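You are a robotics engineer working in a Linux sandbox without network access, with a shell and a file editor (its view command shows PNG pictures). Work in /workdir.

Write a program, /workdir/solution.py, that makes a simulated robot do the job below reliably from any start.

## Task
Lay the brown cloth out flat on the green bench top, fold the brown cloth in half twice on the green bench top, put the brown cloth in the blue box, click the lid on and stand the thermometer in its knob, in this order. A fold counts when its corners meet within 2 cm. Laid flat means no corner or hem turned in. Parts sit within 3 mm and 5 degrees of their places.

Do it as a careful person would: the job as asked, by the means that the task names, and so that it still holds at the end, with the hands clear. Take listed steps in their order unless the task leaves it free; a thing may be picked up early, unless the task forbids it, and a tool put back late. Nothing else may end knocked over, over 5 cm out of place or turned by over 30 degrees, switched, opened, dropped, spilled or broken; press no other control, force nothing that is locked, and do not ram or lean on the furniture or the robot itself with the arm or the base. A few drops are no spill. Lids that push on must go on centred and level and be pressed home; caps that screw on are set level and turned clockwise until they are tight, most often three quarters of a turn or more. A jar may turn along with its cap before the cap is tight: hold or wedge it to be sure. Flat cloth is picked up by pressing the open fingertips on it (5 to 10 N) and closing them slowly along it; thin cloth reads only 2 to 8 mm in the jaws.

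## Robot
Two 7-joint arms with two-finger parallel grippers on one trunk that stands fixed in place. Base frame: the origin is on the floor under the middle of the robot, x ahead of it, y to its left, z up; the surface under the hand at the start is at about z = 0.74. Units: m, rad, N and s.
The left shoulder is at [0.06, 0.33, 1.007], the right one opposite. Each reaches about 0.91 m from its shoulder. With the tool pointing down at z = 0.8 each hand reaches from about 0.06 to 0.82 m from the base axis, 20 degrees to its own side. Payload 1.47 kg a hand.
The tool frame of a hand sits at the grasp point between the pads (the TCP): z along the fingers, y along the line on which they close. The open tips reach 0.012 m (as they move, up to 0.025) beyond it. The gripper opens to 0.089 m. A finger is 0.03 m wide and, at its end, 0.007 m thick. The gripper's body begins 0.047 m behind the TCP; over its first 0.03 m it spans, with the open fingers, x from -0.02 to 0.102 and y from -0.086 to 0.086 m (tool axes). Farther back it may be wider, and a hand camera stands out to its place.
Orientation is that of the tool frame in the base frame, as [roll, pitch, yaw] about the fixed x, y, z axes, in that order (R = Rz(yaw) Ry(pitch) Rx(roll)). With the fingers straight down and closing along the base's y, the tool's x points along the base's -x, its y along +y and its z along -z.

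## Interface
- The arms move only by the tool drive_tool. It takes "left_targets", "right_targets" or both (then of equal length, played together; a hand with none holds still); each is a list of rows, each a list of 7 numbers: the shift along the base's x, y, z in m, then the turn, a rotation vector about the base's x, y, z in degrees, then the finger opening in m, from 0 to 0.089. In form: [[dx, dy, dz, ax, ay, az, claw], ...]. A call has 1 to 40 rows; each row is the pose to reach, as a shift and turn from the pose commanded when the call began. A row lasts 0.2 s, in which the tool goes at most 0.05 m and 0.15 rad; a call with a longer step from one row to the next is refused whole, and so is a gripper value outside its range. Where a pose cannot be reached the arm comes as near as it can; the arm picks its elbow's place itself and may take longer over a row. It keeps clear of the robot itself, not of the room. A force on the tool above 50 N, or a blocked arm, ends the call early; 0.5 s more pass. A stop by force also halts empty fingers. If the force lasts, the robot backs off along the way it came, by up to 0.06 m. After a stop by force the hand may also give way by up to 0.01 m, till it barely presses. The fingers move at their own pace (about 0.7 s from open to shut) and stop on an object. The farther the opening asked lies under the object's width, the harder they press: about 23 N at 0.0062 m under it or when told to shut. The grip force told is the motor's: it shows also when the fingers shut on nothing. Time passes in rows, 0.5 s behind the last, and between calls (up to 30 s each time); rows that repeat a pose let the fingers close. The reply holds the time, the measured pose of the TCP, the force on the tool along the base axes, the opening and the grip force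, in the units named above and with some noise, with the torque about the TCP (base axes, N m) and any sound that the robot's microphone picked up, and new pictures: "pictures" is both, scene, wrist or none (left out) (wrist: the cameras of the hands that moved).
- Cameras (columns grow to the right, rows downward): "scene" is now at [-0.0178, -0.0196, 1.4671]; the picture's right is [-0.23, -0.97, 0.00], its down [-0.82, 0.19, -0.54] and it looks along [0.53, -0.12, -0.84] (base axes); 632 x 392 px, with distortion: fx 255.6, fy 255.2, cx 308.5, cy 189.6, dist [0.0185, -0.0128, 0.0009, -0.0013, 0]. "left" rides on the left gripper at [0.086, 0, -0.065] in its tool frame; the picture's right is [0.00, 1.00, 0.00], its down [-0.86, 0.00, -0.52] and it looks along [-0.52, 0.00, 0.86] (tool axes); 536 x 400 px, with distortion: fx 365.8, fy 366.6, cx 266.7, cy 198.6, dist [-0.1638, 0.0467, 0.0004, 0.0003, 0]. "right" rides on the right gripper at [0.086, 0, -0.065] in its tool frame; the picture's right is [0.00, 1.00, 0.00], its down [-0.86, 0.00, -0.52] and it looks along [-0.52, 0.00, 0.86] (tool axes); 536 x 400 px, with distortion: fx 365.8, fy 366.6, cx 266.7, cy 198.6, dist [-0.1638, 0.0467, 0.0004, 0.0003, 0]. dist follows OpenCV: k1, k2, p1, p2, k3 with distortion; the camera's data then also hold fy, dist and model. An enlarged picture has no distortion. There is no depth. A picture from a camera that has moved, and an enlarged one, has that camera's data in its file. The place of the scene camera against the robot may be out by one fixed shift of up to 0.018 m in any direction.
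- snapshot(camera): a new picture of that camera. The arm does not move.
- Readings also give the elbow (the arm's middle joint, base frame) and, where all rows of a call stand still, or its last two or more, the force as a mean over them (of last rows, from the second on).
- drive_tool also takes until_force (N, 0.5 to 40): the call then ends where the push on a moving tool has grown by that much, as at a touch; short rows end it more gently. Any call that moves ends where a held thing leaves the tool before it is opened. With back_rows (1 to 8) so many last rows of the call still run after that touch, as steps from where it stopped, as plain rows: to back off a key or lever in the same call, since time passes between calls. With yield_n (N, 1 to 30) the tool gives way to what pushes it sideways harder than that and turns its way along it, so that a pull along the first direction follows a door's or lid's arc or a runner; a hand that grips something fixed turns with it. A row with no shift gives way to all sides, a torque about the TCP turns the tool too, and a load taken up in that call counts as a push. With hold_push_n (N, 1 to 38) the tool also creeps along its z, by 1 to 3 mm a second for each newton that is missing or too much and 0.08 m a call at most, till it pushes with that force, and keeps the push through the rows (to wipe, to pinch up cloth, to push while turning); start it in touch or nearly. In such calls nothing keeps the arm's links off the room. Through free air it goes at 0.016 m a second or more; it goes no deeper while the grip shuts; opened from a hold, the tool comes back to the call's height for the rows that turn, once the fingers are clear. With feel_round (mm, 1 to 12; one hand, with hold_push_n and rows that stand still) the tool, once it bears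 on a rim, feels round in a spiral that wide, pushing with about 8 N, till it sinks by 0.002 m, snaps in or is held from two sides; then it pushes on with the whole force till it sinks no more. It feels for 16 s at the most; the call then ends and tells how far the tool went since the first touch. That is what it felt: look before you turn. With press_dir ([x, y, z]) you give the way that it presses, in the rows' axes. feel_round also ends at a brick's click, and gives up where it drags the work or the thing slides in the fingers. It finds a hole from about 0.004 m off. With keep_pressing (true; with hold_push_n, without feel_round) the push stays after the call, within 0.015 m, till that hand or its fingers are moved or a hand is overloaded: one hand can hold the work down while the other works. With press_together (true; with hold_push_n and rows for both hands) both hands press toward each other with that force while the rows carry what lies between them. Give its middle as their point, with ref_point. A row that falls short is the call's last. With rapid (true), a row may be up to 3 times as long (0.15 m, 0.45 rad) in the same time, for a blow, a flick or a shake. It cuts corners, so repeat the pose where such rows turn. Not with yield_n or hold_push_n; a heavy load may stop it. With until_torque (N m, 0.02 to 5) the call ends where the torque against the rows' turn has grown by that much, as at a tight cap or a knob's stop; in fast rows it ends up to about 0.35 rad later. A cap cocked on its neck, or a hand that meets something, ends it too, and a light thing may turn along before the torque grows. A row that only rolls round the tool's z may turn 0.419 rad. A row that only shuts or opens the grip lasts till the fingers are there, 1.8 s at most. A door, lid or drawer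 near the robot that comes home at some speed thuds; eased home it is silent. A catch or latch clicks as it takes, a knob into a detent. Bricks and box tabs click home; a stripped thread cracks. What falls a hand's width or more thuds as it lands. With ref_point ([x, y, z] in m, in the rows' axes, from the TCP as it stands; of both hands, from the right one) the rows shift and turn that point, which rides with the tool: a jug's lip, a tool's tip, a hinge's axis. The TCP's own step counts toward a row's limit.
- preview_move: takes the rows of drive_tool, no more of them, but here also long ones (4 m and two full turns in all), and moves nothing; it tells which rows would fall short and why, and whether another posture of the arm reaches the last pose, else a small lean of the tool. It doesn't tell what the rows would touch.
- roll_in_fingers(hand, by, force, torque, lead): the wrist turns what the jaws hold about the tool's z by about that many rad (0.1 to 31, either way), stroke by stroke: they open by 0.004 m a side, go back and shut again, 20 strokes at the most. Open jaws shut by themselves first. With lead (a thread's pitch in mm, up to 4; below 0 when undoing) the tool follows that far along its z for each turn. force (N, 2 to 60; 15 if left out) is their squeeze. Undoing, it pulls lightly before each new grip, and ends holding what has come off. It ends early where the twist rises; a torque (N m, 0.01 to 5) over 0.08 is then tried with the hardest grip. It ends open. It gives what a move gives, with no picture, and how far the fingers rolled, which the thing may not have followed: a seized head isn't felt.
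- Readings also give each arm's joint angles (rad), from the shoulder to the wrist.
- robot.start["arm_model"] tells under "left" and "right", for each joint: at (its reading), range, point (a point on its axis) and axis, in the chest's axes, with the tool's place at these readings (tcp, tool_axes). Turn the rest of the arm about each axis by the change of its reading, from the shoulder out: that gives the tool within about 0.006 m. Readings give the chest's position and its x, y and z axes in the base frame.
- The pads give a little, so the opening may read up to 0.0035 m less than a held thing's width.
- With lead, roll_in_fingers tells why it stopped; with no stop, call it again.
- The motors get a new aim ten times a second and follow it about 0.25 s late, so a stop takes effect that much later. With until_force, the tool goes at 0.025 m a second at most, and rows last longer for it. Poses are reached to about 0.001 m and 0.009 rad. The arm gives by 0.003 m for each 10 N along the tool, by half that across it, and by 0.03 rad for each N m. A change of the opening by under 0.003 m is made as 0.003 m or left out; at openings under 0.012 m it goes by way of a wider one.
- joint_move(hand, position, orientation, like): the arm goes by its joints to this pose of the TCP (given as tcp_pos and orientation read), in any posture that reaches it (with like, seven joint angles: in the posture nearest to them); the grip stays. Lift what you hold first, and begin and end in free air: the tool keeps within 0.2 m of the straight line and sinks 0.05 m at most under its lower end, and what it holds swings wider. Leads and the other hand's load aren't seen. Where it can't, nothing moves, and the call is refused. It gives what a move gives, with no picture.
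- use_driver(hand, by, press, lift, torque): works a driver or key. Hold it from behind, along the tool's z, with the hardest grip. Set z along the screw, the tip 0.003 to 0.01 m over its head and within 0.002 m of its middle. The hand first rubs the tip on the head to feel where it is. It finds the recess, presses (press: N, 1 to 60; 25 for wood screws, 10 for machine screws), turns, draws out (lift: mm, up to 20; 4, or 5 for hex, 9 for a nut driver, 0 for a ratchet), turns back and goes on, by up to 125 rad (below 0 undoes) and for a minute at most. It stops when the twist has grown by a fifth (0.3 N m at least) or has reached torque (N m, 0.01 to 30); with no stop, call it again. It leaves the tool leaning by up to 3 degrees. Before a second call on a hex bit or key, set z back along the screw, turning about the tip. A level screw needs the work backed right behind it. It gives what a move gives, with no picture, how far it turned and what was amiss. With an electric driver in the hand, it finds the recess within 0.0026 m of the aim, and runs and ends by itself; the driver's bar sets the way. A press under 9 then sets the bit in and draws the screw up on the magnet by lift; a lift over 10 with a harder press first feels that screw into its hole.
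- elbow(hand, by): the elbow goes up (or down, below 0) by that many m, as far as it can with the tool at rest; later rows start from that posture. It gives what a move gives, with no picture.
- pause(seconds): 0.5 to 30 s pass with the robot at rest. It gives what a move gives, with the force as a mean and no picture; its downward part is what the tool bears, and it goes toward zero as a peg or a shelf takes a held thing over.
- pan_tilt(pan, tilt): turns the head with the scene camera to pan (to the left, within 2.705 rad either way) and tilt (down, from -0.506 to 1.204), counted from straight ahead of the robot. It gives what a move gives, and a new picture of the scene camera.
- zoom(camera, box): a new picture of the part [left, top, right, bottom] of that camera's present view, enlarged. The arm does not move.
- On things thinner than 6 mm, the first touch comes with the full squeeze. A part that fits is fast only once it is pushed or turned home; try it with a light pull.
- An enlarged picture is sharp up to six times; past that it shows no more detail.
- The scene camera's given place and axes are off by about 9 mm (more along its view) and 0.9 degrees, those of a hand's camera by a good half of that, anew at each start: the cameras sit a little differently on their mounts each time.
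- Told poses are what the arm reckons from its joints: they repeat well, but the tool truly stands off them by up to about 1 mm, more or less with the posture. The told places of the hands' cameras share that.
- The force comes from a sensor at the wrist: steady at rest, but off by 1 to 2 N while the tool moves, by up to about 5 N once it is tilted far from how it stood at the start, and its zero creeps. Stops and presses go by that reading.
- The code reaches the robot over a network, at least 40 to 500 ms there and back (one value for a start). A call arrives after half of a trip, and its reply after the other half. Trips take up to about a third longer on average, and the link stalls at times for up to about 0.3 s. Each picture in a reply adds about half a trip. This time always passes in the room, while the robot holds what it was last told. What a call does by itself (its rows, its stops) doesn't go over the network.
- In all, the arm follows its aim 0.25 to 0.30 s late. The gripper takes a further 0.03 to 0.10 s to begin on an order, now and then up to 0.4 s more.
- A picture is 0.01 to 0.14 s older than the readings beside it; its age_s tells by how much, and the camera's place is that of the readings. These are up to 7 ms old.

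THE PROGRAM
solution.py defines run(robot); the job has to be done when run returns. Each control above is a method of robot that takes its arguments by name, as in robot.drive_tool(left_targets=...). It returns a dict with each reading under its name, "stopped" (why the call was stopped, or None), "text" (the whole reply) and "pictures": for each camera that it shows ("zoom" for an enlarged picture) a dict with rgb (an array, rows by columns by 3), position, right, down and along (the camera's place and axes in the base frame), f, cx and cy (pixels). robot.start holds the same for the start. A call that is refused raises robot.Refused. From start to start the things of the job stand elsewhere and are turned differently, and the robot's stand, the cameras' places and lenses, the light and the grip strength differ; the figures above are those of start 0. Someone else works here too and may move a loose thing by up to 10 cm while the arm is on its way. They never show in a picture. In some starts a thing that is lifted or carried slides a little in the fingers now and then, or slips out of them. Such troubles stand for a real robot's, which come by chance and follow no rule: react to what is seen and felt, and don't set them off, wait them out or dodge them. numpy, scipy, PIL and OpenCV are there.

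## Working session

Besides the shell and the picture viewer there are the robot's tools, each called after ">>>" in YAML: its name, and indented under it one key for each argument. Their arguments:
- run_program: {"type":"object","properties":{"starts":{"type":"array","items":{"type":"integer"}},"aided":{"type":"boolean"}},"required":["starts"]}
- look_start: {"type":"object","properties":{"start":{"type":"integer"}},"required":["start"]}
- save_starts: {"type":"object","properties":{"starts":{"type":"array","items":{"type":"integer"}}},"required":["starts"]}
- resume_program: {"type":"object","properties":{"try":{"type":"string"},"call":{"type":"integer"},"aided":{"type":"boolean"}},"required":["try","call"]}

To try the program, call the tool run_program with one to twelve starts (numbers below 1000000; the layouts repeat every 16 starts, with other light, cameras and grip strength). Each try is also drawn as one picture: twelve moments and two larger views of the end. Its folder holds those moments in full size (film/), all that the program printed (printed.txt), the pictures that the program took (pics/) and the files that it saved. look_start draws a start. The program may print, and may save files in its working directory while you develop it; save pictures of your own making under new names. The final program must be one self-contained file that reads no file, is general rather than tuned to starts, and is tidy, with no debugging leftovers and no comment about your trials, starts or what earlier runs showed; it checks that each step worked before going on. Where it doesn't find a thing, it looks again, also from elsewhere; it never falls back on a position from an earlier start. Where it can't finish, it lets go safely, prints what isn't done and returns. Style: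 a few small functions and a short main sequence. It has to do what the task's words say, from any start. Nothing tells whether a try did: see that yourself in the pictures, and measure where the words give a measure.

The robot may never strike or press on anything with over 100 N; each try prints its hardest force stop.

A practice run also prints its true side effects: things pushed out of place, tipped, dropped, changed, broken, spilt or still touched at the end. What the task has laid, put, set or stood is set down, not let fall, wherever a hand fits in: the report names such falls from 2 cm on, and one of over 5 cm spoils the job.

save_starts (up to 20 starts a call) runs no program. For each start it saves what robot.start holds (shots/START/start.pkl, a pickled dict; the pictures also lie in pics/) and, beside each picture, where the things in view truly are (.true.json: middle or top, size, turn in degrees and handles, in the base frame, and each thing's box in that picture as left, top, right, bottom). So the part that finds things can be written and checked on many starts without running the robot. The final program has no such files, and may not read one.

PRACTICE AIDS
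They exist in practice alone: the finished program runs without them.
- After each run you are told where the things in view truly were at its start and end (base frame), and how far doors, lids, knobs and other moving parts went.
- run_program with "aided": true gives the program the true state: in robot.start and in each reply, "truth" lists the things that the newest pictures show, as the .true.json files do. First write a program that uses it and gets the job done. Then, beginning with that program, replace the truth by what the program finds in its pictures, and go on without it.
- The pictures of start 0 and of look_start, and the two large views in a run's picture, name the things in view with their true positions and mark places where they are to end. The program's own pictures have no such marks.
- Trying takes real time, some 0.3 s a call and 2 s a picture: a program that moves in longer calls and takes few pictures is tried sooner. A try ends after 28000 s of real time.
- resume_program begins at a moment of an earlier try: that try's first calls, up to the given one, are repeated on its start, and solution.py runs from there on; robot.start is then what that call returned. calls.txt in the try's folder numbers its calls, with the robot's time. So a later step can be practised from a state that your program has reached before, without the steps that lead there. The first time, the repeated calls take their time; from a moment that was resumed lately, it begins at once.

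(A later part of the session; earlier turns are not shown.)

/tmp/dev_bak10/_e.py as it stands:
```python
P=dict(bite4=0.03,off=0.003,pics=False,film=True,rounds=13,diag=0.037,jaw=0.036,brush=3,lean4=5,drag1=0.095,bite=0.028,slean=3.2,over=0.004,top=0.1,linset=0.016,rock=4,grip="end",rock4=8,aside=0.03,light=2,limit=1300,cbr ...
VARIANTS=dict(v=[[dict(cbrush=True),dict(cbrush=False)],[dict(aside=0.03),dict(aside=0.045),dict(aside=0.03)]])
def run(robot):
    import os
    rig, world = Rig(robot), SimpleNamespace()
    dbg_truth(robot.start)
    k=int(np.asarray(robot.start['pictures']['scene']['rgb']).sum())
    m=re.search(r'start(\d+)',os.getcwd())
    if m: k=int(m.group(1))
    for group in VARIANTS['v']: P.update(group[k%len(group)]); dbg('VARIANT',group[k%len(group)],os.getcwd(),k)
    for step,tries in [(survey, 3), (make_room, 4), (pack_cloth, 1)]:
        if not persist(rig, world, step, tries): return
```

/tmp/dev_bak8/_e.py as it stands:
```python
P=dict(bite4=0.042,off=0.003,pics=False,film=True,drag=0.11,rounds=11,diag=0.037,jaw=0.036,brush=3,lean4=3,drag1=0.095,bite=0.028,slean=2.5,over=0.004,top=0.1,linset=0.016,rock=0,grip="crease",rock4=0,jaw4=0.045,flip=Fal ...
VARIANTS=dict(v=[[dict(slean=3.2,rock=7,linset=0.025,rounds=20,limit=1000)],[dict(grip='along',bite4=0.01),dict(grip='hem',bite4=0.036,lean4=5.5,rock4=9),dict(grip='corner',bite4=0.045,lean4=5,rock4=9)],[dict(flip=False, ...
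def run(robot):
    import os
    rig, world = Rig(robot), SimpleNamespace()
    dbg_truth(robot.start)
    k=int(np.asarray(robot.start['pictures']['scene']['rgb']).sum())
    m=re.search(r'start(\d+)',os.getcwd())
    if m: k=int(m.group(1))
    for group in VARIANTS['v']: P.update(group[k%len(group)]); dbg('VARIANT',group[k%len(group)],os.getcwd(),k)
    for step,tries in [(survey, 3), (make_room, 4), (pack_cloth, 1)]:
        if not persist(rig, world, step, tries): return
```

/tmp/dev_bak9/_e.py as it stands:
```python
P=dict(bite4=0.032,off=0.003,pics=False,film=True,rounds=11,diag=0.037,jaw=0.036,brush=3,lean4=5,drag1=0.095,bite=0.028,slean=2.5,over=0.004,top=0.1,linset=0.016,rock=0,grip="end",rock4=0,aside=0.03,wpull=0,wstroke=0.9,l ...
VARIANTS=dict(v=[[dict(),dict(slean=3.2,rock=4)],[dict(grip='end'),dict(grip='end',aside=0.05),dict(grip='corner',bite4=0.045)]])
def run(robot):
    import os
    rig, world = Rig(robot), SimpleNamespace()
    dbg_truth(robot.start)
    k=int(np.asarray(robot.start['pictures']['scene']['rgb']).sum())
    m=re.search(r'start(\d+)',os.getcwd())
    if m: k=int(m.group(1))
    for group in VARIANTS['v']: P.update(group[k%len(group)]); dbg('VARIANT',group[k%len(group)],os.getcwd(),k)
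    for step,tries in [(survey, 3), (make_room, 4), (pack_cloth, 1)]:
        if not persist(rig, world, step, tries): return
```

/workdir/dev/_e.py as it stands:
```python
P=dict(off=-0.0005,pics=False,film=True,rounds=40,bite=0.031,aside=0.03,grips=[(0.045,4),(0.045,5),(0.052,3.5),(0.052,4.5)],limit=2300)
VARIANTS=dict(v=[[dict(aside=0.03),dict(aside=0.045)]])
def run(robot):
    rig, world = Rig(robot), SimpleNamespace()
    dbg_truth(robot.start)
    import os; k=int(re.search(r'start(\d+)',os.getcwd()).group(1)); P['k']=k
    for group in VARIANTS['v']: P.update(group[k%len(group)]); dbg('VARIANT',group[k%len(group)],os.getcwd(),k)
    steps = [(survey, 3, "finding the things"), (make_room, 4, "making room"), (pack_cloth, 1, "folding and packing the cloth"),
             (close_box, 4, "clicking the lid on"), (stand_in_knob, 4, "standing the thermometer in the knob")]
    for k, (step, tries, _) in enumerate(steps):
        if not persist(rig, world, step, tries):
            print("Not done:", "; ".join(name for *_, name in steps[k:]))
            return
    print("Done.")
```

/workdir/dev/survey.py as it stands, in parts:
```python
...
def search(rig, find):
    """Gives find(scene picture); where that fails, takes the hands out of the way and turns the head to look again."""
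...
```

```bash
cd /workdir; cat /tmp/dev_bak11/_e.py | head -3; python3 folds.py 053 2>&1 | tail -30; python3 folds.py 054 2>&1 | tail -40; grep -h "SEEN\|TAKE\|STAGE\|CURL\|tucked" runs/054_start27/log.txt | head -50 | cut -c1-220; ls runs | tail -60 | tr '\n' ' '
```

```text
P=dict(bite4=0.03,off=0.003,pics=False,film=True,rounds=16,diag=0.037,jaw=0.036,brush=3,lean4=4.5,drag1=0.095,bite=0.028,slean=3.2,over=0.004,top=0.1,linset=0.016,rock=4,grip="end",rock4=0,aside=0.03,light=2,limit=1150,dip=0.025,lays=False,force=8,crimp=[(0.011,0.036,0.013),(0.02,0.045,0.013)])
VARIANTS=dict(v=[[dict(grip='far'),dict(grip='left')],[dict(test=True),dict(test=True),dict(test=False)],[dict(lays=False),dict(lays=True),dict(lays=True),dict(lays=False)],[dict(),dict(),dict(crimp=[(0.02,0.045,0.013),(0.011,0.05,0.013)]),dict(crimp=[(0.011,0.05,0.013),(0.011,0.036,0.013)])]])
TESTS=[(0.03,4,0,8),(0.03,4,0,20),(0.045,4,0,12),(0.02,5,0,15),(0.03,2,0,20),(0.03,6,-4,15)]
053_2   fold2 FAILED>None  x 167 158 -168 -158 | y   6  -2  -4   1 | z   0   0   3   0  3D 335 2D 335 {grip=far
053_2   fold2 FAILED>None  x 167 158 -168 -158 | y   6  -2  -4   1 | z   0   0   3   0  3D 335 2D 335 {grip=far
053_2   fold2 FAILED>None  x 167 158 -168 -158 | y   6  -2  -4   1 | z   0   0   3   0  3D 335 2D 335 {grip=far
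053_2   fold2 FAILED>None  x 167 158 -168 -158 | y   6  -2  -4   1 | z   0   0   3   0  3D 335 2D 335 {grip=far
053_2   fold2 FAILED>None  x 167 158 -168 -158 | y   6  -2  -4   1 | z   0   0   3   0  3D 335 2D 335 {grip=far
053_2   fold2 FAILED>None  x 167 158 -168 -158 | y   6  -2  -4   1 | z   0   0   3   0  3D 335 2D 335 {grip=far
053_2   fold2 FAILED>None  x 167 158 -168 -158 | y   6  -2  -4   1 | z   0   0   3   0  3D 335 2D 335 {grip=far
053_3   fold1 1.9/5.3 1.9/2.5>None  top-bottom (near,far): out   5   9 along  -6  -9  z   2   6   0   3  3D   9  13
053_3   fold2 3.7/3.1 3.7/2.8>None  x   5   2  -6  -0 | y   4  -0  -4   0 | z   6   4   4   0  3D 13 2D 13 {grip=left
053_3   miss  7.1 4.0>None  x   2  -0  -4   2 | y   3  -1  -0  -1 | z   6   5   4   0  3D 7 2D 6 {test=True
053_4   fold1 5.6/2.3 2.3/2.3>None  top-bottom (near,far): out   9   5 along  -4  -1  z   0   1   0   2  3D   9   6
053_4   fold2 2.0/4.8 2.0/1.6 FAILED>None  x 163 158 -163 -158 | y   2  -2  -4   4 | z   0   4   2   0  3D 326 2D 326 {grip=far
053_4   fold2 3.2/4.0 2.9/1.6 FAILED>None  x 167 155 -163 -159 | y   7   1  -7  -0 | z   0   8   1   0  3D 330 2D 330 {grip=far
053_4   fold2 2.9/2.3 2.9/2.3>None  x  -1  -6   1   6 | y   5   6 -10  -2 | z   8   4   3   0  3D 17 2D 17 {grip=far
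053_4   miss  4.4 4.0>None  x  -4  -6   4   5 | y   3   5  -4  -5 | z  12   0   9   0  3D 17 2D 15 {test=True
053_6   fold1 2.6/2.6 2.6/2.6>None  top-bottom (near,far): out   8  11 along  -3   1  z   0   0   0   6  3D   8  13
053_6   fold2 2.6/5.8 2.6/2.6>None  x   8  -1  -5  -1 | y   8  -2  -6  -0 | z  16   3   1   0  3D 25 2D 20 {grip=far
053_6   miss  6.1 3.5>None  x   5  -1  -2  -1 | y   7  -2  -4  -1 | z  20   7   5   0  3D 22 2D 13 {test=True
053_12  fold1 2.3/4.7 2.3/2.3>None  top-bottom (near,far): out   7  -1 along   3   7  z   0   7   0   7  3D  10  10
053_12  fold2 FAILED>None  x 157 164 -160 -162 | y   0   0  -4   3 | z   0   7   7   0  3D 326 2D 326 {grip=far
053_12  fold2 FAILED>None  x 157 164 -160 -162 | y   0   0  -4   3 | z   0   7   7   0  3D 326 2D 326 {grip=far
053_12  fold2 FAILED>None  x 157 164 -160 -162 | y   0   0  -4   3 | z   0   7   7   0  3D 326 2D 326 {grip=far
053_12  fold2 FAILED>None  x 157 164 -160 -162 | y   0   0  -4   3 | z   0   7   7   0  3D 326 2D 326 {grip=far
053_12  fold2 FAILED>None  x 157 164 -160 -162 | y   0   0  -4   3 | z   0   7   7   0  3D 326 2D 326 {grip=far
053_12  fold2 FAILED>None  x 157 164 -160 -162 | y   0   0  -4   3 | z   0   7   7   0  3D 326 2D 326 {grip=far
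053_14  fold1 6.0/3.6 2.4/2.4>None  top-bottom (near,far): out   4   3 along  10   1  z   0   5   0  11  3D  12  11
053_14  fold2 2.4/8.3 2.4/2.4 FAILED>None  x 161 149 -150 -159 | y   8  -4  -4   2 | z   0  11   5   0  3D 320 2D 320 {grip=far
053_14  fold2 4.8/3.6 2.7/3.2>None  x  11   1  -3 -10 | y   0  -9   1   7 | z  17   5   1   0  3D 28 2D 22 {grip=far
053_15  fold1 4.0/2.4 2.4/2.4>None  top-bottom (near,far): out   6   1 along   3   3  z   0   5   0  10  3D   8  11
053_15  fold2 6.4/2.0 6.4/2.0>None  x  74 -26 -22 -26 | y  72 -20 -29 -23 | z   4   5   1   0  3D 140 2D 140 {grip=left
054_20  fold1 6.7/2.4 1.9/2.4>None  top-bottom (near,far): out -30  -2 along -11  10  z   0   0   0   6  3D  33  12
054_20  fold1 5.6/6.5 2.4/2.4>None  top-bottom (near,far): out   4   2 along  -2  -3  z   0   4   3  10  3D   6   8
054_20  fold2 8.9/7.6 8.9/7.6>None  x   1  -3  -2   3 | y   4   0  -3  -1 | z  12   8   2   0  3D 13 2D 8 {aside=0.03
054_20  box   7.9 6.7>None  x  -3   0   2   0 | y  -3  -4  -3  11 | z  15   7   0   0  3D 21 2D 15 
054_21  fold1 5.6/5.9 2.2/2.2>None  top-bottom (near,far): out -179  51 along  28  57  z   0   1   0   8  3D 181  77
054_21  fold2 10.0/3.3 3.3/3.3>None  x  56 102 -50 -108 | y  17 -43  99 -72 | z   0   8   1   0  3D 213 2D 213 {aside=0.045
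054_21  miss  8.9 6.7>None  x  56 102 -50 -108 | y  17 -43  99 -72 | z   0   8   1   0  3D 213 2D 213 
054_21  fold1 7.0/2.2 1.9/2.2>None  top-bottom (near,far): out -303 -306 along -73 -70  z   4   7   5   8  3D 312 314
054_21  fold2 4.8/3.3 1.9/2.2 FAILED>None  x 166 150 -167 -148 | y -149 165 147 -164 | z   1   4   3   0  3D 446 2D 446 {aside=0.045
054_22  fold1 3.2/4.0 2.9/2.5>None  top-bottom (near,far): out  24  33 along   2  -0  z   0   6   0   6  3D  25  33
054_25  fold1 4.6/2.1 2.4/2.1>None  top-bottom (near,far): out  19  33 along   2   5  z   0   2   0   5  3D  19  33
054_25  fold1 2.4/2.4 2.4/2.4>None  top-bottom (near,far): out   5  35 along -10  -8  z   0   2   0   1  3D  12  36
054_25  fold1 3.8/2.8 2.4/2.8>None  top-bottom (near,far): out   6   5 along  -2  -2  z   0   4   5   6  3D   8   6
054_25  fold2 2.4/3.8 2.4/2.8>None  x   6  -3  -4   0 | y  -5   0   0   4 | z  10   9   4   0  3D 15 2D 11 {aside=0.045
054_25  miss  11.2 10.9 FAILED>None  x   2  -3   0   0 | y  -3   0  -1   3 | z  12   8   1   0  3D 14 2D 6 
054_25  box   6.3 5.9>None  x  -1   1   0   0 | y  -1  -3  -3   6 | z  13   2   0   0  3D 15 2D 9 
054_26  fold1 4.0/3.6 2.5/2.5>None  top-bottom (near,far): out   9  27 along -13  -7  z   0   1   0   4  3D  16  28
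054_26  fold2 8.3/3.6 8.3/2.9>None  x  -2   0  -6   7 | y  22  -3 -14  -6 | z   9   6   0   0  3D 37 2D 36 {aside=0.03
054_26  fold1 4.7/5.0 2.5/2.5>None  top-bottom (near,far): out   2  36 along  -8  -6  z   0   2   2   7  3D   8  36
054_27  fold1 5.3/2.7 2.5/2.7>None  top-bottom (near,far): out  29  26 along   3  -8  z   0  11   1   7  3D  31  27
054_29  fold1 5.2/6.0 2.3/2.0>None  top-bottom (near,far): out  12   7 along   5   1  z   0   1   0  15  3D  13  17
054_29  fold2 4.4/2.3 4.4/2.3 FAILED>None  x 161 160 -159 -162 | y   4  -6  -6   8 | z   0  11   1   0  3D 323 2D 323 {aside=0.045
054_29  fold2 6.0/2.9 4.4/2.9>None  x  16   2  -6 -11 | y   2  -4  -6   7 | z  11   2   0   0  3D 30 2D 27 {aside=0.045
054_29  fold1 6.0/2.3 2.3/2.3>None  top-bottom (near,far): out   8   5 along -10  -7  z   0   5   0   5  3D  13  10
   SEEN sides [0.197  0.1463 0.2249 0.2095] blunt 0.0271 dent 0.0417 bulge 0.0153 area 0.346 boxed 0.00
STAGE -1 real 123
   TAKE {'left': (array([0.5087, 0.0826]), 0.036, 43), 'right': (array([ 0.5073, -0.0648]), 0.036, -20)} False
   SEEN sides [0.2754 0.2918 0.3346 0.274 ] blunt 0.0121 dent 0.0084 bulge 0.0103 area 0.831 boxed 0.00
STAGE -1 real 327
   tucked [172, -98, -8, 82] [0.02  0.042 0.005 0.002] [0. 1. 1. 0.] scraped []
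   TAKE {'right': (array([ 0.619 , -0.1099]), 0.036, 8), 'left': (array([0.6724, 0.1207]), 0.036, 8)} True
   SEEN sides [0.3173 0.2874 0.3313 0.2775] blunt 0.0098 dent 0.0032 bulge 0.0174 area 0.898 boxed 0.00
STAGE -1 real 447
   tucked [94, -176, -86, 3] [0.001 0.002 0.042 0.002] [0. 0. 1. 1.] scraped [180]
   TAKE {'right': (array([0.6747, 0.1576]), 0.036, -94), 'left': (array([0.4033, 0.1338]), 0.036, -94)} True
   SEEN sides [0.3157 0.3207 0.3257 0.3193] blunt 0.0080 dent 0.0030 bulge 0.0120 area 1.001 boxed 0.00
   CURL [0.7248 0.1832] 0.0085 [0.0063 0.0012 0.008  0.0057]
STAGE 0 real 577
   SEEN sides [0.3344 0.1744 0.3235 0.1732] blunt 0.0106 dent 0.0036 bulge 0.0044 area 0.554 boxed 0.00
STAGE -1 real 701
   tucked [178, -91, -1, 89] [0.002 0.001 0.005 0.151] [1. 0. 0. 1.] scraped [180]
   TAKE {'right': (array([ 0.3991, -0.056 ]), 0.036, 91), 'left': (array([ 0.6694, -0.0552]), 0.036, 91)} True
   SEEN sides [0.2517 0.3483 0.2153 0.2492] blunt 0.0544 dent 0.0575 bulge 0.0162 area 0.597 boxed 0.00
STAGE -1 real 883
   TAKE {'left': (array([ 0.508 , -0.0137]), 0.04, -50), 'right': (array([ 0.6862, -0.1074]), 0.04, -83)} False
   SEEN sides [0.3168 0.3355 0.3217 0.2424] blunt 0.0128 dent 0.0121 bulge 0.0100 area 0.876 boxed 0.00
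STAGE -1 real 1044
   tucked [90, -180, -90, 0] [0.034 0.002 0.001 0.01 ] [1. 1. 0. 0.] scraped []
   TAKE {'right': (array([ 0.6857, -0.0691]), 0.036, 0), 'left': (array([0.6732, 0.2048]), 0.036, 0)} True
   SEEN sides [0.3232 0.3239 0.3271 0.3126] blunt 0.0134 dent 0.0061 bulge 0.0037 area 1.005 boxed 0.00
STAGE -1 real 1136
   tucked [91, -179, -89, 0] [0.004 0.002 0.002 0.001] [0.  1.  0.4 0. ] scraped [180]
   TAKE {'right': (array([ 0.6765, -0.0943]), 0.036, -1), 'left': (array([0.6764, 0.1751]), 0.036, -1)} True
   SEEN sides [0.3277 0.3277 0.3279 0.3128] blunt 0.0117 dent 0.0048 bulge 0.0062 area 1.021 boxed 0.00
STAGE -1 real 1233
   tucked [91, -179, -89, 1] [0.003 0.002 0.002 0.002] [0.  0.8 0.3 0. ] scraped [180]
   TAKE {'right': (array([ 0.6859, -0.1036]), 0.036, -1), 'left': (array([0.6807, 0.1726]), 0.036, -1)} True
   SEEN sides [0.3277 0.3247 0.3213 0.3161] blunt 0.0123 dent 0.0056 bulge 0.0106 area 1.013 boxed 0.00
   CURL [ 0.3958 -0.142 ] 0.0076 [0.012  0.003  0.0007 0.0123]
   CURL [0.3846 0.1739] 0.0102 [0.012  0.003  0.0007 0.0123]
STAGE -1 real 1361
   tucked [93, -177, -87, 2] [0.002 0.002 0.003 0.001] [0.  0.9 0.3 0. ] scraped [180]
   TAKE {'right': (array([ 0.432 , -0.1117]), 0.036, 87), 'left': (array([ 0.6981, -0.1031]), 0.036, 87)} True
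   SEEN sides [0.3199 0.3052 0.302  0.2848] blunt 0.0118 dent 0.0043 bulge 0.0185 area 0.910 boxed 0.00
STAGE -1 real 1507
   tucked [176, -94, -4, 85] [0.002 0.001 0.012 0.031] [1.  0.5 0.  0.6] scraped [180]
   TAKE {'right': (array([0.6952, 0.1666]), 0.036, -86), 'left': (array([0.4412, 0.161 ]), 0.036, -86)} True
   SEEN sides [0.2906 0.3098 0.2936 0.2707] blunt 0.0130 dent 0.0237 bulge 0.0192 area 0.804 boxed 0.00
STAGE -1 real 1630
   tucked [176, -94, -4, 85] [0.002 0.041 0.032 0.003] [0.9 1.  1.  1. ] scraped [180]
   TAKE {'right': (array([ 0.4217, -0.0446]), 0.036, 94), 'left': (array([ 0.6426, -0.0973]), 0.036, 94)} True
   SEEN sides [0.2855 0.2809 0.3153 0.2799] blunt 0.0065 dent 0.0016 bulge 0.0197 area 0.827 boxed 0.00
STAGE -1 real 1790
   tucked [95, -175, -85, 5] [0.002 0.003 0.044 0.025] [0.6 0.  1.  1. ] scraped [180]
050_start0 050_start1 050_start10 050_start11 050_start2 050_start3 050_start4 050_start5 050_start6 050_start7 050_start8 050_start9 051_start0 051_start1 051_start10 051_start11 051_start2 051_start3 051_start4 051_start5 051_start6 051_start7 051_start8 051_start9 052_start0 052_start1 052_start10 052_start11 052_start2 052_start3 052_start4 052_start5 052_start6 052_start7 052_start8 052_start9 053_start0 053_start1 053_start12 053_start13 053_start14 053_start15 053_start2 053_start3 053_start4 053_start5 053_start6 053_start7 054_start17 054_start18 054_start19 054_start20 054_start21 054_start22 054_start23 054_start25 054_start26 054_start27 054_start28 054_start29 
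```

```bash
cd /workdir; cat > /tmp/hs.py <<'E'
import re,glob,sys,numpy as np
rows=[]
for d in sorted(glob.glob('/workdir/runs/05[0-4]_*')):
    try: L=open(d+'/log.txt').read().split('\n')[:6000]
    except: continue
    prev=None; take=None; n=0
    for l in L:
        m=re.search(r'SEEN sides \[(.*?)\].*blunt ([\d.]+) dent ([\d.]+) bulge (-?[\d.]+) area ([\d.]+)',l)
        if m:
            a=float(m[5])
            if prev is not None and take: rows.append((d[-11:],n,prev,a,*take))
            prev=a; take=None
        if 'TAKE' in l:
            t=re.findall(r'\), ([\d.]+), (-?\d+)\)',l)
            if len(t)==2:
                n+=1; take=((int(t[0][1])+int(t[1][1]))/2, (t[0][0]=='0.036')+(t[1][0]=='0.036'), 'True' in l.split('}')[-1])
        if 'FAILED' in l: take=None
for lo,hi in ((0.55,0.8),(0.8,0.9),(0.9,0.96),(0.96,0.995),(0.995,1.1)):
    for name,f in (('0',lambda t:abs(t)<45),('+90',lambda t:t>=45),('-90',lambda t:t<=-45)):
        for fr in (0,1,2):
            r=[x for x in rows if lo<=x[2]<hi and f(x[4]) and x[6] and x[5]==fr]
            if r: print(lo,hi,name,'free',fr,'n',len(r),'mean %.3f'%np.mean([x[3] for x in r]),'flat %.2f'%np.mean([x[3]>=0.995 for x in r]),' '.join('%d'%(100*x[3]) for x in r))
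    print()
E
python3 /tmp/hs.py
```

```text
0.55 0.8 0 free 0 n 2 mean 0.741 flat 0.00 80 68
0.55 0.8 0 free 1 n 8 mean 0.700 flat 0.00 64 87 39 93 73 60 63 77
0.55 0.8 0 free 2 n 5 mean 0.797 flat 0.00 88 86 76 79 67
0.55 0.8 +90 free 1 n 9 mean 0.787 flat 0.11 101 83 86 68 52 80 73 74 87
0.55 0.8 +90 free 2 n 14 mean 0.872 flat 0.29 91 82 101 103 99 100 93 92 60 91 65 79 99 59
0.55 0.8 -90 free 1 n 6 mean 0.732 flat 0.00 73 70 83 72 66 73
0.55 0.8 -90 free 2 n 11 mean 0.936 flat 0.36 101 86 102 88 101 101 86 82 90 90 98

0.8 0.9 0 free 1 n 3 mean 0.824 flat 0.00 92 86 67
0.8 0.9 0 free 2 n 4 mean 0.937 flat 0.25 91 89 100 93
0.8 0.9 +90 free 1 n 6 mean 0.840 flat 0.00 75 71 79 96 98 83
0.8 0.9 +90 free 2 n 16 mean 0.917 flat 0.19 100 86 85 85 101 76 97 95 100 98 82 99 98 85 82 93
0.8 0.9 -90 free 1 n 6 mean 0.832 flat 0.00 79 76 88 90 88 76
0.8 0.9 -90 free 2 n 30 mean 0.937 flat 0.23 86 102 89 92 98 101 78 99 101 82 95 87 82 97 91 89 89 89 96 87 91 90 97 101 101 97 100 96 100 97

0.9 0.96 0 free 1 n 2 mean 0.804 flat 0.00 74 86
0.9 0.96 0 free 2 n 1 mean 0.992 flat 0.00 99
0.9 0.96 +90 free 1 n 2 mean 0.827 flat 0.00 66 98
0.9 0.96 +90 free 2 n 13 mean 0.945 flat 0.23 99 97 89 101 84 101 96 82 98 99 99 92 87
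0.9 0.96 -90 free 1 n 1 mean 0.930 flat 0.00 93
0.9 0.96 -90 free 2 n 22 mean 0.925 flat 0.18 90 93 92 101 101 86 89 85 85 85 93 93 94 90 94 84 99 80 96 97 96 101

0.96 0.995 0 free 2 n 4 mean 0.945 flat 0.25 97 88 92 100
0.96 0.995 +90 free 1 n 1 mean 0.854 flat 0.00 85
0.96 0.995 +90 free 2 n 12 mean 0.963 flat 0.58 102 83 100 100 98 93 86 100 99 100 88 101
0.96 0.995 -90 free 2 n 11 mean 0.912 flat 0.27 97 99 84 92 92 98 100 59 95 82 100

0.995 1.1 0 free 1 n 1 mean 0.827 flat 0.00 82
0.995 1.1 0 free 2 n 11 mean 1.005 flat 0.82 102 96 101 101 93 101 102 100 100 102 101
0.995 1.1 +90 free 2 n 12 mean 0.991 flat 0.75 102 95 101 101 101 101 100 101 100 100 91 91
0.995 1.1 -90 free 2 n 8 mean 0.942 flat 0.12 92 96 100 88 94 92 99 88
```

```bash
cd /workdir; for r in 048 049 050 051 052 053; do python3 folds.py $r 2>&1 | grep "fold1" | cut -c1-110; done; python3 /tmp/shear.py 054 2>&1 | tail -20; head -c 600 runs/054_start25/calls.txt; ls runs/054_start25 | grep -v pkl; grep -A22 "STAGE 0" runs/054_start25/log.txt | grep -v "STATE\|PREVIEW" | cut -c1-230 | head -75
```

```text
049_1   fold1 5.5/2.3 2.3/2.3>None  top-bottom (near,far): out -37  31 along  -5   5  z   0   0   0   1  3D  3
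049_3   fold1 2.5/4.0 2.5/2.5>None  top-bottom (near,far): out -51  33 along  10  -3  z   0   0   0   0  3D  5
049_5   fold1 5.2/2.9 2.3/2.9>None  top-bottom (near,far): out -31  29 along  -3   4  z   0   0   0   0  3D  3
049_6   fold1 2.6/2.6 2.6/2.6>None  top-bottom (near,far): out   8   2 along   3   5  z   2   5   0   4  3D   
051_3   fold1 2.8/2.8 2.8/2.8>None  top-bottom (near,far): out   6   6 along  -5 -12  z   0   2   1   6  3D   
051_4   fold1 5.2/2.3 2.3/2.3>None  top-bottom (near,far): out  -1   3 along   8   1  z   2  18   0   7  3D  1
051_5   fold1 2.9/2.9 2.9/2.9>None  top-bottom (near,far): out  -2   6 along   2  -9  z   2  22   2   8  3D  2
051_6   fold1 6.4/5.1 1.9/2.6>None  top-bottom (near,far): out   2  -5 along   1   0  z   0   4   0   0  3D   
051_9   fold1 5.3/3.2 2.3/2.7>None  top-bottom (near,far): out  -1   8 along   2   1  z   0  13   0   2  3D  1
051_11  fold1 2.5/3.1 2.5/2.8>None  top-bottom (near,far): out   5   4 along  -4  -7  z   0   1   0  13  3D   
052_4   fold1 2.3/2.3 2.3/2.3>None  top-bottom (near,far): out   4   4 along  -3  -5  z   0   5   1   4  3D   
052_5   fold1 3.9/2.9 2.3/2.9>None  top-bottom (near,far): out   5   5 along  -3  -3  z   0   4   2   6  3D   
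052_6   fold1 2.6/2.6 2.6/2.6>None  top-bottom (near,far): out   5   4 along   3   4  z   4   5   0   6  3D   
052_7   fold1 3.5/3.5 2.6/2.9>None  top-bottom (near,far): out -12   3 along   4  -5  z   1  22   7   7  3D  2
052_9   fold1 3.2/2.3 2.7/2.3>None  top-bottom (near,far): out  11   6 along  -8  -6  z  10  16   1   3  3D  1
052_11  fold1 2.5/4.8 2.5/2.5>None  top-bottom (near,far): out   6   7 along   1   2  z   0   2   0   5  3D   
053_0   fold1 2.7/3.0 2.7/2.7>None  top-bottom (near,far): out   3   2 along   9   7  z   2   8   0   3  3D  1
053_2   fold1 2.4/2.4 2.4/2.4>None  top-bottom (near,far): out   7   9 along  -9  -7  z   0   3   0   0  3D  1
053_3   fold1 1.9/5.3 1.9/2.5>None  top-bottom (near,far): out   5   9 along  -6  -9  z   2   6   0   3  3D   
053_4   fold1 5.6/2.3 2.3/2.3>None  top-bottom (near,far): out   9   5 along  -4  -1  z   0   1   0   2  3D   
053_6   fold1 2.6/2.6 2.6/2.6>None  top-bottom (near,far): out   8  11 along  -3   1  z   0   0   0   6  3D   
053_12  fold1 2.3/4.7 2.3/2.3>None  top-bottom (near,far): out   7  -1 along   3   7  z   0   7   0   7  3D  1
053_14  fold1 6.0/3.6 2.4/2.4>None  top-bottom (near,far): out   4   3 along  10   1  z   0   5   0  11  3D  1
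053_15  fold1 4.0/2.4 2.4/2.4>None  top-bottom (near,far): out   6   1 along   3   3  z   0   5   0  10  3D   
054_20 turn -85 pred along [ 2. -2.] got [ 6. 10.] pred out [12. -3.] got [32.  0.] z [0, 6]
054_20 turn -89 pred along [0. 0.] got [-3. -3.] pred out [ 7. -4.] got [4. 2.] z [4, 7]
054_21 turn -90 pred along [171. -60.] got [59. 47.] pred out [-59. -26.] got [-171.   60.] z [1, 8]
054_21 turn -90 pred along [-311. -314.] got [19. 16.] pred out [-19.  16.] got [311. 314.] z [-3, -3]
054_22 turn -90 pred along [-2. -6.] got [-2. -6.] pred out [ 6. 15.] got [24. 32.] z [6, 6]
054_25 turn -90 pred along [ 5. -1.] got [-1. -1.] pred out [ 3. 10.] got [19. 33.] z [2, 5]
054_25 turn -90 pred along [-1. -3.] got [-11. -14.] pred out [ 3. 10.] got [ 3. 33.] z [2, 1]
054_25 turn 87 pred along [-7. -5.] got [-3. -3.] pred out [12.  6.] got [6. 5.] z [4, 1]
054_26 turn -92 pred along [-2. -2.] got [-14. -12.] pred out [11.  9.] got [ 7. 25.] z [1, 4]
054_26 turn -95 pred along [5. 4.] got [ -8. -12.] pred out [-3. 13.] got [ 1. 34.] z [2, 5]
054_27 turn -83 pred along [ 12. -14.] got [ -2. -12.] pred out [11.  9.] got [29. 24.] z [11, 6]
054_29 turn -90 pred along [-4. -9.] got [3. 0.] pred out [ 8. 10.] got [13.  7.] z [1, 15]
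054_29 turn -87 pred along [-4. -2.] got [-11.  -8.] pred out [1. 4.] got [6. 4.] z [5, 5]
1 5.1 s joint_move
2 7.3 s joint_move
3 7.4 s snapshot
4 7.5 s snapshot
5 7.7 s zoom
6 7.9 s snapshot
7 8.0 s zoom
8 11.5 s drive_tool
9 15.1 s drive_tool
10 18.9 s drive_tool
11 22.8 s drive_tool
12 24.8 s joint_move
13 26.0 s joint_move
14 26.1 s snapshot
15 26.2 s snapshot
16 26.4 s zoom
17 27.6 s drive_tool
18 27.6 s snapshot
19 27.8 s zoom
20 27.9 s snapshot
21 28.1 s zoom
22 28.3 s snapshot
23 28.5 s snapshot
24 28.6 s zoom
25 28.9 s snapshot
26 31.3 s drive_tool
27 32.9 s drive_tool
28 35.6 s drive_tool
29 37.2 s drive_tool
30 40.0 s drive_tool
31 41.6 s drive_tool
32 44.1 s drive_tool
calls.txt
film
film.png
log.txt
pics
printed.txt
solution.py
STAGE 0 real 960
   SHEAR 0.0029 0
[144] go<hover<first_fold  t=312.6 | l [0.461, 0.2096, 0.805] y269 l[0, 0] F[0.4, -0.1, -0.2] w0.0347 | r [0.4559, -0.0783, 0.8045] y-91 l[0, 0] F[-0.6, -0.2, -0.2] w0.0353
[145] look<hover<first_fold snapshot t=312.6 taken
   stray 0
   TRUE cloth hover  0.95 0.75 d [322, 314, 316, 316, 452, 444]
[146] go<pinch<first_fold  t=314.1 | l [0.4605, 0.2105, 0.7697] y269 l[0, 0] F[0.2, -0.1, -0.2] w0.0347 | r [0.4563, -0.0789, 0.7699] y-91 l[0, 0] F[0.3, 0.0, -0.3] w0.0353
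[147] press<pinch<first_fold  t=316.2 | l [0.4625, 0.21, 0.7665] y269 l[0, 0] F[-0.3, -0.4, 7.6] w0.0347 | r [0.4577, -0.0779, 0.7664] y-91 l[0, 0] F[-1.5, -0.8, 7.4] w0.0353
[148] press<pinch<first_fold  t=323.6 | l [0.4622, 0.2104, 0.7668] y269 l[0, 0] F[-1.5, -0.1, 8.1] w0.0046 | r [0.4576, -0.0779, 0.7685] y-91 l[0, 0] F[0.2, -0.4, 8.2] w0.0021
[149] pinch<first_fold<pack_cloth  t=324.8 | l [0.4611, 0.2109, 0.783] y269 l[0, 0] F[0.2, -0.1, -0.3] w0.0024 | r [0.4565, -0.079, 0.7837] y-91 l[0, 0] F[0.5, -0.4, 0.2] w0.0021
[150] go<through<lift  t=330.5 | l [0.6185, -0.1324, 0.9395] y180 l[9, -7] F[-0.3, 0.3, -0.3] w0.0024 | r [0.3374, -0.1359, 0.94] y-180 l[0, 0] F[0.3, -0.5, -0.2] w0.0021
[151] tauten<first_fold<pack_cloth  t=332.0 | l [0.6232, -0.132, 0.9387] y180 l[10, -8] F[-1.5, 0.2, -0.2] w0.0024 | r [0.332, -0.1361, 0.9404] y-181 l[0, 0] F[1.6, -0.3, 0.0] w0.0021 stopped in row 3 (right hand): FORCE
half 0.14563570255357663
[152] go<through<lay  t=336.2 | l [0.6253, 0.0994, 0.7719] y180 l[0, 0] F[-0.4, 0.1, -0.1] w0.0024 | r [0.3339, 0.0985, 0.7721] y-181 l[0, 0] F[0.8, -1.0, 1.9] w0.0021
[153] go<slip_off<first_fold  t=337.6 | l [0.6254, 0.0992, 0.772] y180 l[0, 0] F[0.3, -0.2, -0.2] w0.0185 | r [0.3338, 0.0984, 0.7721] y-181 l[0, 0] F[0.3, -0.2, 0.3] w0.0178
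[154] slip_off<first_fold<pack_cloth  t=339.6 | l [0.6255, 0.1346, 0.8223] y180 l[0, 0] F[0.3, 0.0, -0.3] w0.0185 | r [0.3343, 0.1327, 0.8219] y-181 l[0, 0] F[0.3, -0.3, 0.0] w0.0178
[155] park<pack_cloth<persist  t=344.2 | l [0.3499, 0.4393, 1.0999] y90 l[0, 0] F[0.2, -0.3, -0.3] w0.0889 q[-0.2, -0.6, -0.1, 2.2, -0.1, 1.5, -1.9] | r [0.3503, -0.4383, 1.101] y-90 l[0, 0] F[0.0, -0.4, 0.2] w0.0889 q[0.7, -0.8, 
[156] reset_posture<park<pack_cloth joint_move t=346.0 | l [0.35, 0.4394, 1.1001] y90 l[0, 0] F[0.3, 0.3, -0.2] w0.0889 q[0.6, -0.7, -0.6, 2.2, -0.4, 1.6, -1.5]
[157] look<search<see_cloth snapshot t=346.0 taken
[158] zoom<find<search zoom t=346.0 3.61 times
   TRUE cloth  [[0.311, -0.02, 0.741], [0.635, -0.032, 0.741], [0.634, -0.065, 0.746], [0.31, -0.039, 0.743]] 0.53 0.75 d [324, 33, 325, 19, 326, 325]
   SEEN sides [0.3297 0.1751 0.325  0.1648] blunt 0.0050 dent 0.0023 bulge 0.0067 area 0.544 boxed 0.00
--
STAGE 0 real 1173
   SHEAR 0.0019 0
[175] go<hover<first_fold  t=397.3 | l [0.4602, 0.2149, 0.8043] y270 l[0, 0] F[0.3, 0.1, -0.3] w0.0357 | r [0.4588, -0.0745, 0.8041] y-91 l[0, 0] F[0.2, -0.2, -0.1] w0.0357
[176] look<hover<first_fold snapshot t=397.3 taken
   stray 0
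   TRUE cloth hover  0.97 0.747 d [324, 319, 322, 320, 455, 453]
[177] go<pinch<first_fold  t=398.9 | l [0.4598, 0.2155, 0.7709] y270 l[0, 0] F[0.1, 0.2, -0.4] w0.0357 | r [0.4583, -0.0744, 0.7711] y-90 l[0, 0] F[0.1, -0.3, 0.1] w0.0357
[178] press<pinch<first_fold  t=400.9 | l [0.4613, 0.2147, 0.7665] y270 l[0, 0] F[-1.6, 1.1, 8.6] w0.036 | r [0.4595, -0.0738, 0.7666] y-90 l[0, 0] F[-0.9, -0.6, 8.5] w0.036
[179] press<pinch<first_fold  t=409.1 | l [0.4617, 0.2144, 0.7667] y270 l[1, 0] F[-0.5, -0.4, 7.4] w0.0024 | r [0.4605, -0.0735, 0.7668] y-90 l[0, 0] F[0.0, -0.5, 8.0] w0.0024
[180] pinch<first_fold<pack_cloth  t=410.4 | l [0.4598, 0.2148, 0.7827] y270 l[0, 0] F[0.1, 0.0, -0.6] w0.0024 | r [0.4584, -0.0744, 0.7822] y-90 l[0, 0] F[0.1, -0.2, -0.1] w0.0024
[181] go<through<lift  t=416.2 | l [0.6188, -0.1324, 0.9393] y180 l[9, -7] F[-0.3, 0.0, -0.2] w0.0024 | r [0.3374, -0.1366, 0.9398] y-180 l[0, 0] F[0.3, -0.4, -0.2] w0.0024
[182] tauten<first_fold<pack_cloth  t=417.4 | l [0.6242, -0.1316, 0.9392] y180 l[10, -8] F[-0.6, 0.2, -0.3] w0.0024 | r [0.3316, -0.1355, 0.9395] y-180 l[0, 0] F[0.6, -0.2, 0.0] w0.0024
half 0.14634841164053697
[183] go<through<lay  t=421.4 | l [0.6265, 0.0988, 0.7727] y180 l[0, 0] F[0.0, 0.0, 0.1] w0.0024 | r [0.3334, 0.0987, 0.772] y-180 l[0, 0] F[0.1, -1.2, 0.6] w0.0024
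[184] go<slip_off<first_fold  t=423.1 | l [0.6266, 0.0987, 0.7726] y180 l[0, 0] F[0.2, 0.1, -0.3] w0.0185 | r [0.3332, 0.0986, 0.7719] y-179 l[0, 0] F[0.4, -0.4, -0.1] w0.0185
[185] slip_off<first_fold<pack_cloth  t=425.1 | l [0.6258, 0.1332, 0.8227] y180 l[0, 0] F[0.0, 0.5, -0.5] w0.0185 | r [0.3334, 0.1336, 0.8227] y-180 l[0, 0] F[0.1, -0.4, -0.2] w0.0185
[186] park<pack_cloth<persist  t=429.7 | l [0.3504, 0.4407, 1.0995] y90 l[0, 0] F[0.2, 0.2, -0.4] w0.0889 q[-0.3, -0.6, -0.1, 2.2, -0.0, 1.5, -1.9] | r [0.3507, -0.4387, 1.0999] y-90 l[0, 0] F[0.0, -0.4, 0.1] w0.0889 q[0.6, -0.8, 
[187] reset_posture<park<pack_cloth joint_move t=431.5 | l [0.3501, 0.4399, 1.0998] y90 l[0, 0] F[0.0, 0.2, -0.3] w0.0889 q[0.6, -0.7, -0.6, 2.2, -0.4, 1.6, -1.5]
[188] look<search<see_cloth snapshot t=431.5 taken
[189] zoom<find<search zoom t=431.5 3.61 times
   TRUE cloth  [[0.321, -0.047, 0.741], [0.648, -0.032, 0.741], [0.634, -0.065, 0.742], [0.31, -0.05, 0.743]] 0.52 0.754 d [327, 35, 324, 11, 313, 338]
   SEEN sides [0.3386 0.1751 0.3257 0.1561] blunt 0.0127 dent 0.0029 bulge 0.0048 area 0.535 boxed 0.00
--
STAGE 0 real 1539
   SHEAR -0.0146 175
[227] go<hover<first_fold  t=527.9 | l [0.4565, 0.2191, 0.8049] y88 l[0, 0] F[0.0, -0.1, -0.3] w0.0364 | r [0.4467, -0.0663, 0.8055] y-92 l[0, 0] F[0.0, -0.4, 0.9] w0.0357
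[228] look<hover<first_fold snapshot t=527.9 taken
   stray 0
   TRUE cloth hover  0.96 0.751 d [317, 319, 321, 317, 457, 444]
[229] go<pinch<first_fold  t=529.4 | l [0.4567, 0.2199, 0.7695] y88 l[0, 0] F[0.2, 0.0, -0.6] w0.0364 | r [0.4466, -0.066, 0.7701] y-92 l[0, 0] F[-0.3, -0.9, 0.0] w0.0357
[230] press<pinch<first_fold  t=531.5 | l [0.4581, 0.2197, 0.7664] y88 l[0, 0] F[-0.8, 0.1, 8.1] w0.0364 | r [0.4472, -0.0655, 0.7664] y-92 l[0, 0] F[-1.0, -1.1, 8.0] w0.036
[231] press<pinch<first_fold  t=539.7 | l [0.4582, 0.2199, 0.7667] y88 l[0, 0] F[-1.8, -0.4, 8.3] w0.0038 | r [0.4472, -0.0648, 0.7667] y-92 l[0, 0] F[-1.3, -0.9, 7.6] w0.0028
[232] pinch<first_fold<pack_cloth  t=540.9 | l [0.4565, 0.2207, 0.7836] y88 l[0, 0] F[0.1, 0.2, -0.4] w0.0024 | r [0.4458, -0.0661, 0.7821] y-92 l[0, 0] F[0.1, -0.6, 0.0] w0.0028
[233] go<through<lift  t=546.5 | l [0.3185, -0.1231, 0.9398] y175 l[0, 0] F[0.1, 0.4, -0.4] w0.0024 | r [0.6014, -0.1481, 0.94] y-5 l[0, 0] F[-0.1, -0.5, 0.1] w0.0028
[234] tauten<first_fold<pack_cloth  t=547.8 | l [0.3128, -0.1216, 0.94] y175 l[0, 0] F[0.3, 0.1, -0.6] w0.0024 | r [0.6055, -0.1477, 0.9397] y-5 l[0, 0] F[-0.3, -0.6, 0.2] w0.0028
half 0.14493064444013165
[235] go<through<lay  t=552.0 | l [0.3354, 0.1123, 0.7717] y175 l[0, 0] F[-0.1, 0.2, 0.2] w0.0024 | r [0.6236, 0.0858, 0.7731] y-5 l[2, 2] F[0.1, -0.4, 0.4] w0.0028
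[236] go<slip_off<first_fold  t=553.4 | l [0.3354, 0.1122, 0.7718] y175 l[0, 0] F[0.1, 0.2, -0.4] w0.0185 | r [0.6235, 0.0855, 0.7723] y-5 l[2, 2] F[-0.1, -0.6, -0.1] w0.0175
[237] slip_off<first_fold<pack_cloth  t=555.4 | l [0.339, 0.147, 0.8223] y175 l[0, 0] F[0.2, 0.2, -0.5] w0.0185 | r [0.6272, 0.1205, 0.8228] y-5 l[2, 2] F[-0.5, -0.6, -0.1] w0.0175
[238] park<pack_cloth<persist  t=560.2 | l [0.3498, 0.4402, 1.0992] y90 l[0, 0] F[0.1, -0.1, -0.4] w0.0886 q[0.9, -1.0, -0.7, 2.1, -0.6, 1.8, -1.3] | r [0.3502, -0.4398, 1.1006] y-90 l[0, 0] F[0.1, -0.6, 0.2] w0.0889 q[0.2, -0.6, 
[239] reset_posture<park<pack_cloth joint_move t=561.5 | l [0.3506, 0.44, 1.1002] y90 l[0, 0] F[-0.1, 0.2, -0.5] w0.0886 q[0.6, -0.7, -0.6, 2.1, -0.4, 1.6, -1.5]
[240] reset_posture<park<pack_cloth joint_move t=563.5 | r [0.35, -0.44, 1.0995] y-90 l[0, 0] F[-0.2, -0.3, 0.1] w0.0889 q[0.6, -0.7, -0.6, 2.1, -0.4, 1.6, -1.5]
[241] look<search<see_cloth snapshot t=563.5 taken
[242] zoom<find<search zoom t=563.5 3.57 times
   TRUE cloth  [[0.632, -0.056, 0.746], [0.629, -0.061, 0.747], [0.305, -0.035, 0.745], [0.308, -0.029, 0.741]] 0.5 0.757 d [5, 325, 7, 325, 327, 322]
```

```bash
cd /workdir; for r in 049 051 052 053; do python3 /tmp/shear.py $r 2>&1 | tail -12; grep -ho "off=[-0-9.]*" runs/${r}_*/solution.py | sort | uniq -c; done; cat /tmp/shear.py; cat > /tmp/hs2.py <<'E'
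exec(open('/tmp/hs.py').read().split('for lo,hi')[0])
for r in ('050','051','052','053','054'):
    x=[q for q in rows if r[1:] in q[0][:4] or q[0].startswith(r)]
    x=[q for q in x if 0.55<q[2]<0.995 and q[6]]
    print(r,len(x),'free1',sum(q[5]<2 for q in x),'flat|2 %.2f'%np.mean([q[3]>=0.995 for q in x if q[5]==2]),'mean|2 %.3f'%np.mean([q[3] for q in x if q[5]==2]), 'mean|1 %.3f'%np.mean([q[3] for q in x if q[5]<2] or [0]))
for lo,hi in ((1,2),(3,4),(5,6),(7,9),(10,20)):
    x=[q for q in rows if lo<=q[1]<=hi and 0.55<q[2]<0.995 and q[6] and q[5]==2]
    print(lo,hi,len(x),'flat %.2f'%np.mean([q[3]>=0.995 for q in x]),'mean %.3f'%np.mean([q[3] for q in x]))
E
sed -i 's/d\[-11:\]/d.split("\/")[-1]/' /tmp/hs.py; python3 /tmp/hs2.py
```

```text
/049_1 turn 68 pred along [-82.  84.] got [1. 0.] pred out [100. 170.] got [-37. -31.] z [0, -1]
/049_3 turn 83 pred along [-11.  -6.] got [-19.  -9.] pred out [ 3. -3.] got [48. 32.] z [0, 0]
/049_5 turn 55 pred along [1. 4.] got [-2. -1.] pred out [-4.  1.] got [31. 29.] z [0, 0]
/049_6 turn 74 pred along [12. 14.] got [2. 5.] pred out [ 0. -6.] got [8. 3.] z [3, 4]
     12 off=0.003
/051_3 turn -91 pred along [ -4. -13.] got [ -6. -13.] pred out [ 4. -4.] got [5. 4.] z [2, 5]
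/051_4 turn -89 pred along [9. 1.] got [8. 0.] pred out [-13.  -3.] got [0. 3.] z [16, 7]
/051_5 turn -89 pred along [ 2. -9.] got [  2. -10.] pred out [-10.  -9.] got [-2.  4.] z [20, 6]
/051_6 turn -92 pred along [5. 4.] got [ 1. -1.] pred out [-14. -14.] got [2. 5.] z [4, 0]
/051_9 turn -92 pred along [4. 2.] got [2. 0.] pred out [-10.   6.] got [-1.  8.] z [13, 2]
051_11 turn -90 pred along [-3. -6.] got [-5. -8.] pred out [ -6. -10.] got [4. 3.] z [1, 13]
     12 off=0.003
/052_4 turn -92 pred along [ -2. -10.] got [-4. -6.] pred out [-5. -0.] got [3. 3.] z [5, 3]
/052_5 turn -92 pred along [ 2. -4.] got [-4. -4.] pred out [-4.  1.] got [4. 4.] z [4, 4]
/052_6 turn -90 pred along [3. 6.] got [2. 3.] pred out [-8. -4.] got [5. 5.] z [1, 6]
/052_7 turn -90 pred along [ 3. -2.] got [ 6. -5.] pred out [-0. -5.] got [-11.   2.] z [21, 0]
/052_9 turn -90 pred along [-14.  -9.] got [-10.  -7.] pred out [-1.  4.] got [9. 5.] z [6, 2]
052_11 turn -86 pred along [11.  8.] got [0. 1.] pred out [ 8. -3.] got [6. 7.] z [2, 5]
     12 off=0.003
/053_0 turn -93 pred along [14. 16.] got [8. 7.] pred out [-2. -5.] got [4. 3.] z [6, 3]
/053_2 turn -89 pred along [ -6. -13.] got [-10.  -9.] pred out [-7.  0.] got [5. 8.] z [3, 0]
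/053_3 turn -89 pred along [ -9. -14.] got [ -7. -10.] pred out [-1.  7.] got [4. 7.] z [4, 3]
/053_4 turn -87 pred along [-3. -5.] got [-5. -2.] pred out [ 1. -1.] got [8. 5.] z [1, 2]
/053_6 turn -94 pred along [-5.  3.] got [-4. -1.] pred out [-5. -6.] got [ 7. 11.] z [0, 6]
053_12 turn -90 pred along [ 8. 17.] got [2. 7.] pred out [  2. -12.] got [7. 0.] z [7, 7]
053_14 turn -91 pred along [13.  4.] got [9. 0.] pred out [2. 5.] got [6. 3.] z [5, 11]
053_15 turn -91 pred along [3. 7.] got [2. 3.] pred out [-4.  0.] got [6. 2.] z [5, 10]
     12 off=0.003
import sys,re,glob,ast,numpy as np
for r in sys.argv[1:]:
  for d in sorted(glob.glob(f'/workdir/runs/{r}_*'),key=lambda d:int(d.split('start')[1])):
    L=list(open(d+'/log.txt')); k=None; st=None; pre=None
    for i,l in enumerate(L):
        if 'TRUE cloth  [' in l:
            k=np.array(ast.literal_eval(re.search(r'\[\[.*\]\]',l).group(0)))*1000
            if st==0 and len(k)==4 and len(pre)==4 and H is not None:
                D=np.linalg.norm(k[:,None]-k,axis=2); j=1 if D[0,1]<D[0,3] else 3
                pairs=sorted([[0,j],[2,4-j]],key=lambda p:k[p,0].mean())
                # far half of the flat cloth trails (top)
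                turn=T
                pairs=[sorted(p,key=lambda i:pre[i,0]*(1 if turn<0 else -1)) for p in pairs]
                bar=(H[:2]-H[2:]); bar/=np.linalg.norm(bar); e=np.array([bar[1],-bar[0]]); mid=(H[:2]+H[2:])/2
                sgn=1 if turn<0 else -1
                pa=[sgn*(pre[p[1],:2]-pre[p[0],:2])@bar for p in pairs]
                po=[abs((pre[p[1],:2]-mid)@e)-abs((pre[p[0],:2]-mid)@e) for p in pairs]
                print(d[-11:].replace('start',''),'turn',int(turn),'pred along',np.round(pa),'got',np.round([k[p[1],0]-k[p[0],0] for p in pairs]),'pred out',np.round(po),'got',np.round([k[p[0],1]-k[p[1],1] for p in pairs]),'z',[int(k[p[1],2]-k[p[0],2]) for p in pairs])
            st=None
        if l.startswith('STAGE'): st=int(l.split()[1]); pre=k; H=None
        if st==0 and 'press<pinch' in l and H is None:
            m=re.findall(r'[lr] \[([-\d.]+), ([-\d.]+), [-\d.]+\] y(\S+)',l); H=np.array([float(x) for a in m for x in a[:2]])*1000; y0=float(m[1][2])
        if st==0 and 'through<lay' in l: T=float(re.findall(r'r \[.*?\] y(\S+)',l)[0])-y0
050 0 free1 0 flat|2 nan mean|2 nan mean|1 0.000
051 19 free1 13 flat|2 0.33 mean|2 0.953 mean|1 0.801
052 29 free1 5 flat|2 0.42 mean|2 0.950 mean|1 0.749
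053 39 free1 11 flat|2 0.32 mean|2 0.932 mean|1 0.750
054 102 free1 17 flat|2 0.19 mean|2 0.911 mean|1 0.805
1 2 22 flat 0.36 mean 0.932
3 4 33 flat 0.30 mean 0.900
5 6 31 flat 0.42 mean 0.951
7 9 18 flat 0.17 mean 0.934
10 20 39 flat 0.08 mean 0.911
numpy/_core/fromnumeric.py:3860: RuntimeWarning: Mean of empty slice.
  return _methods._mean(a, axis=axis, dtype=dtype,
numpy/_core/_methods.py:144: RuntimeWarning: invalid value encountered in scalar divide
  ret = ret.dtype.type(ret / rcount)
```

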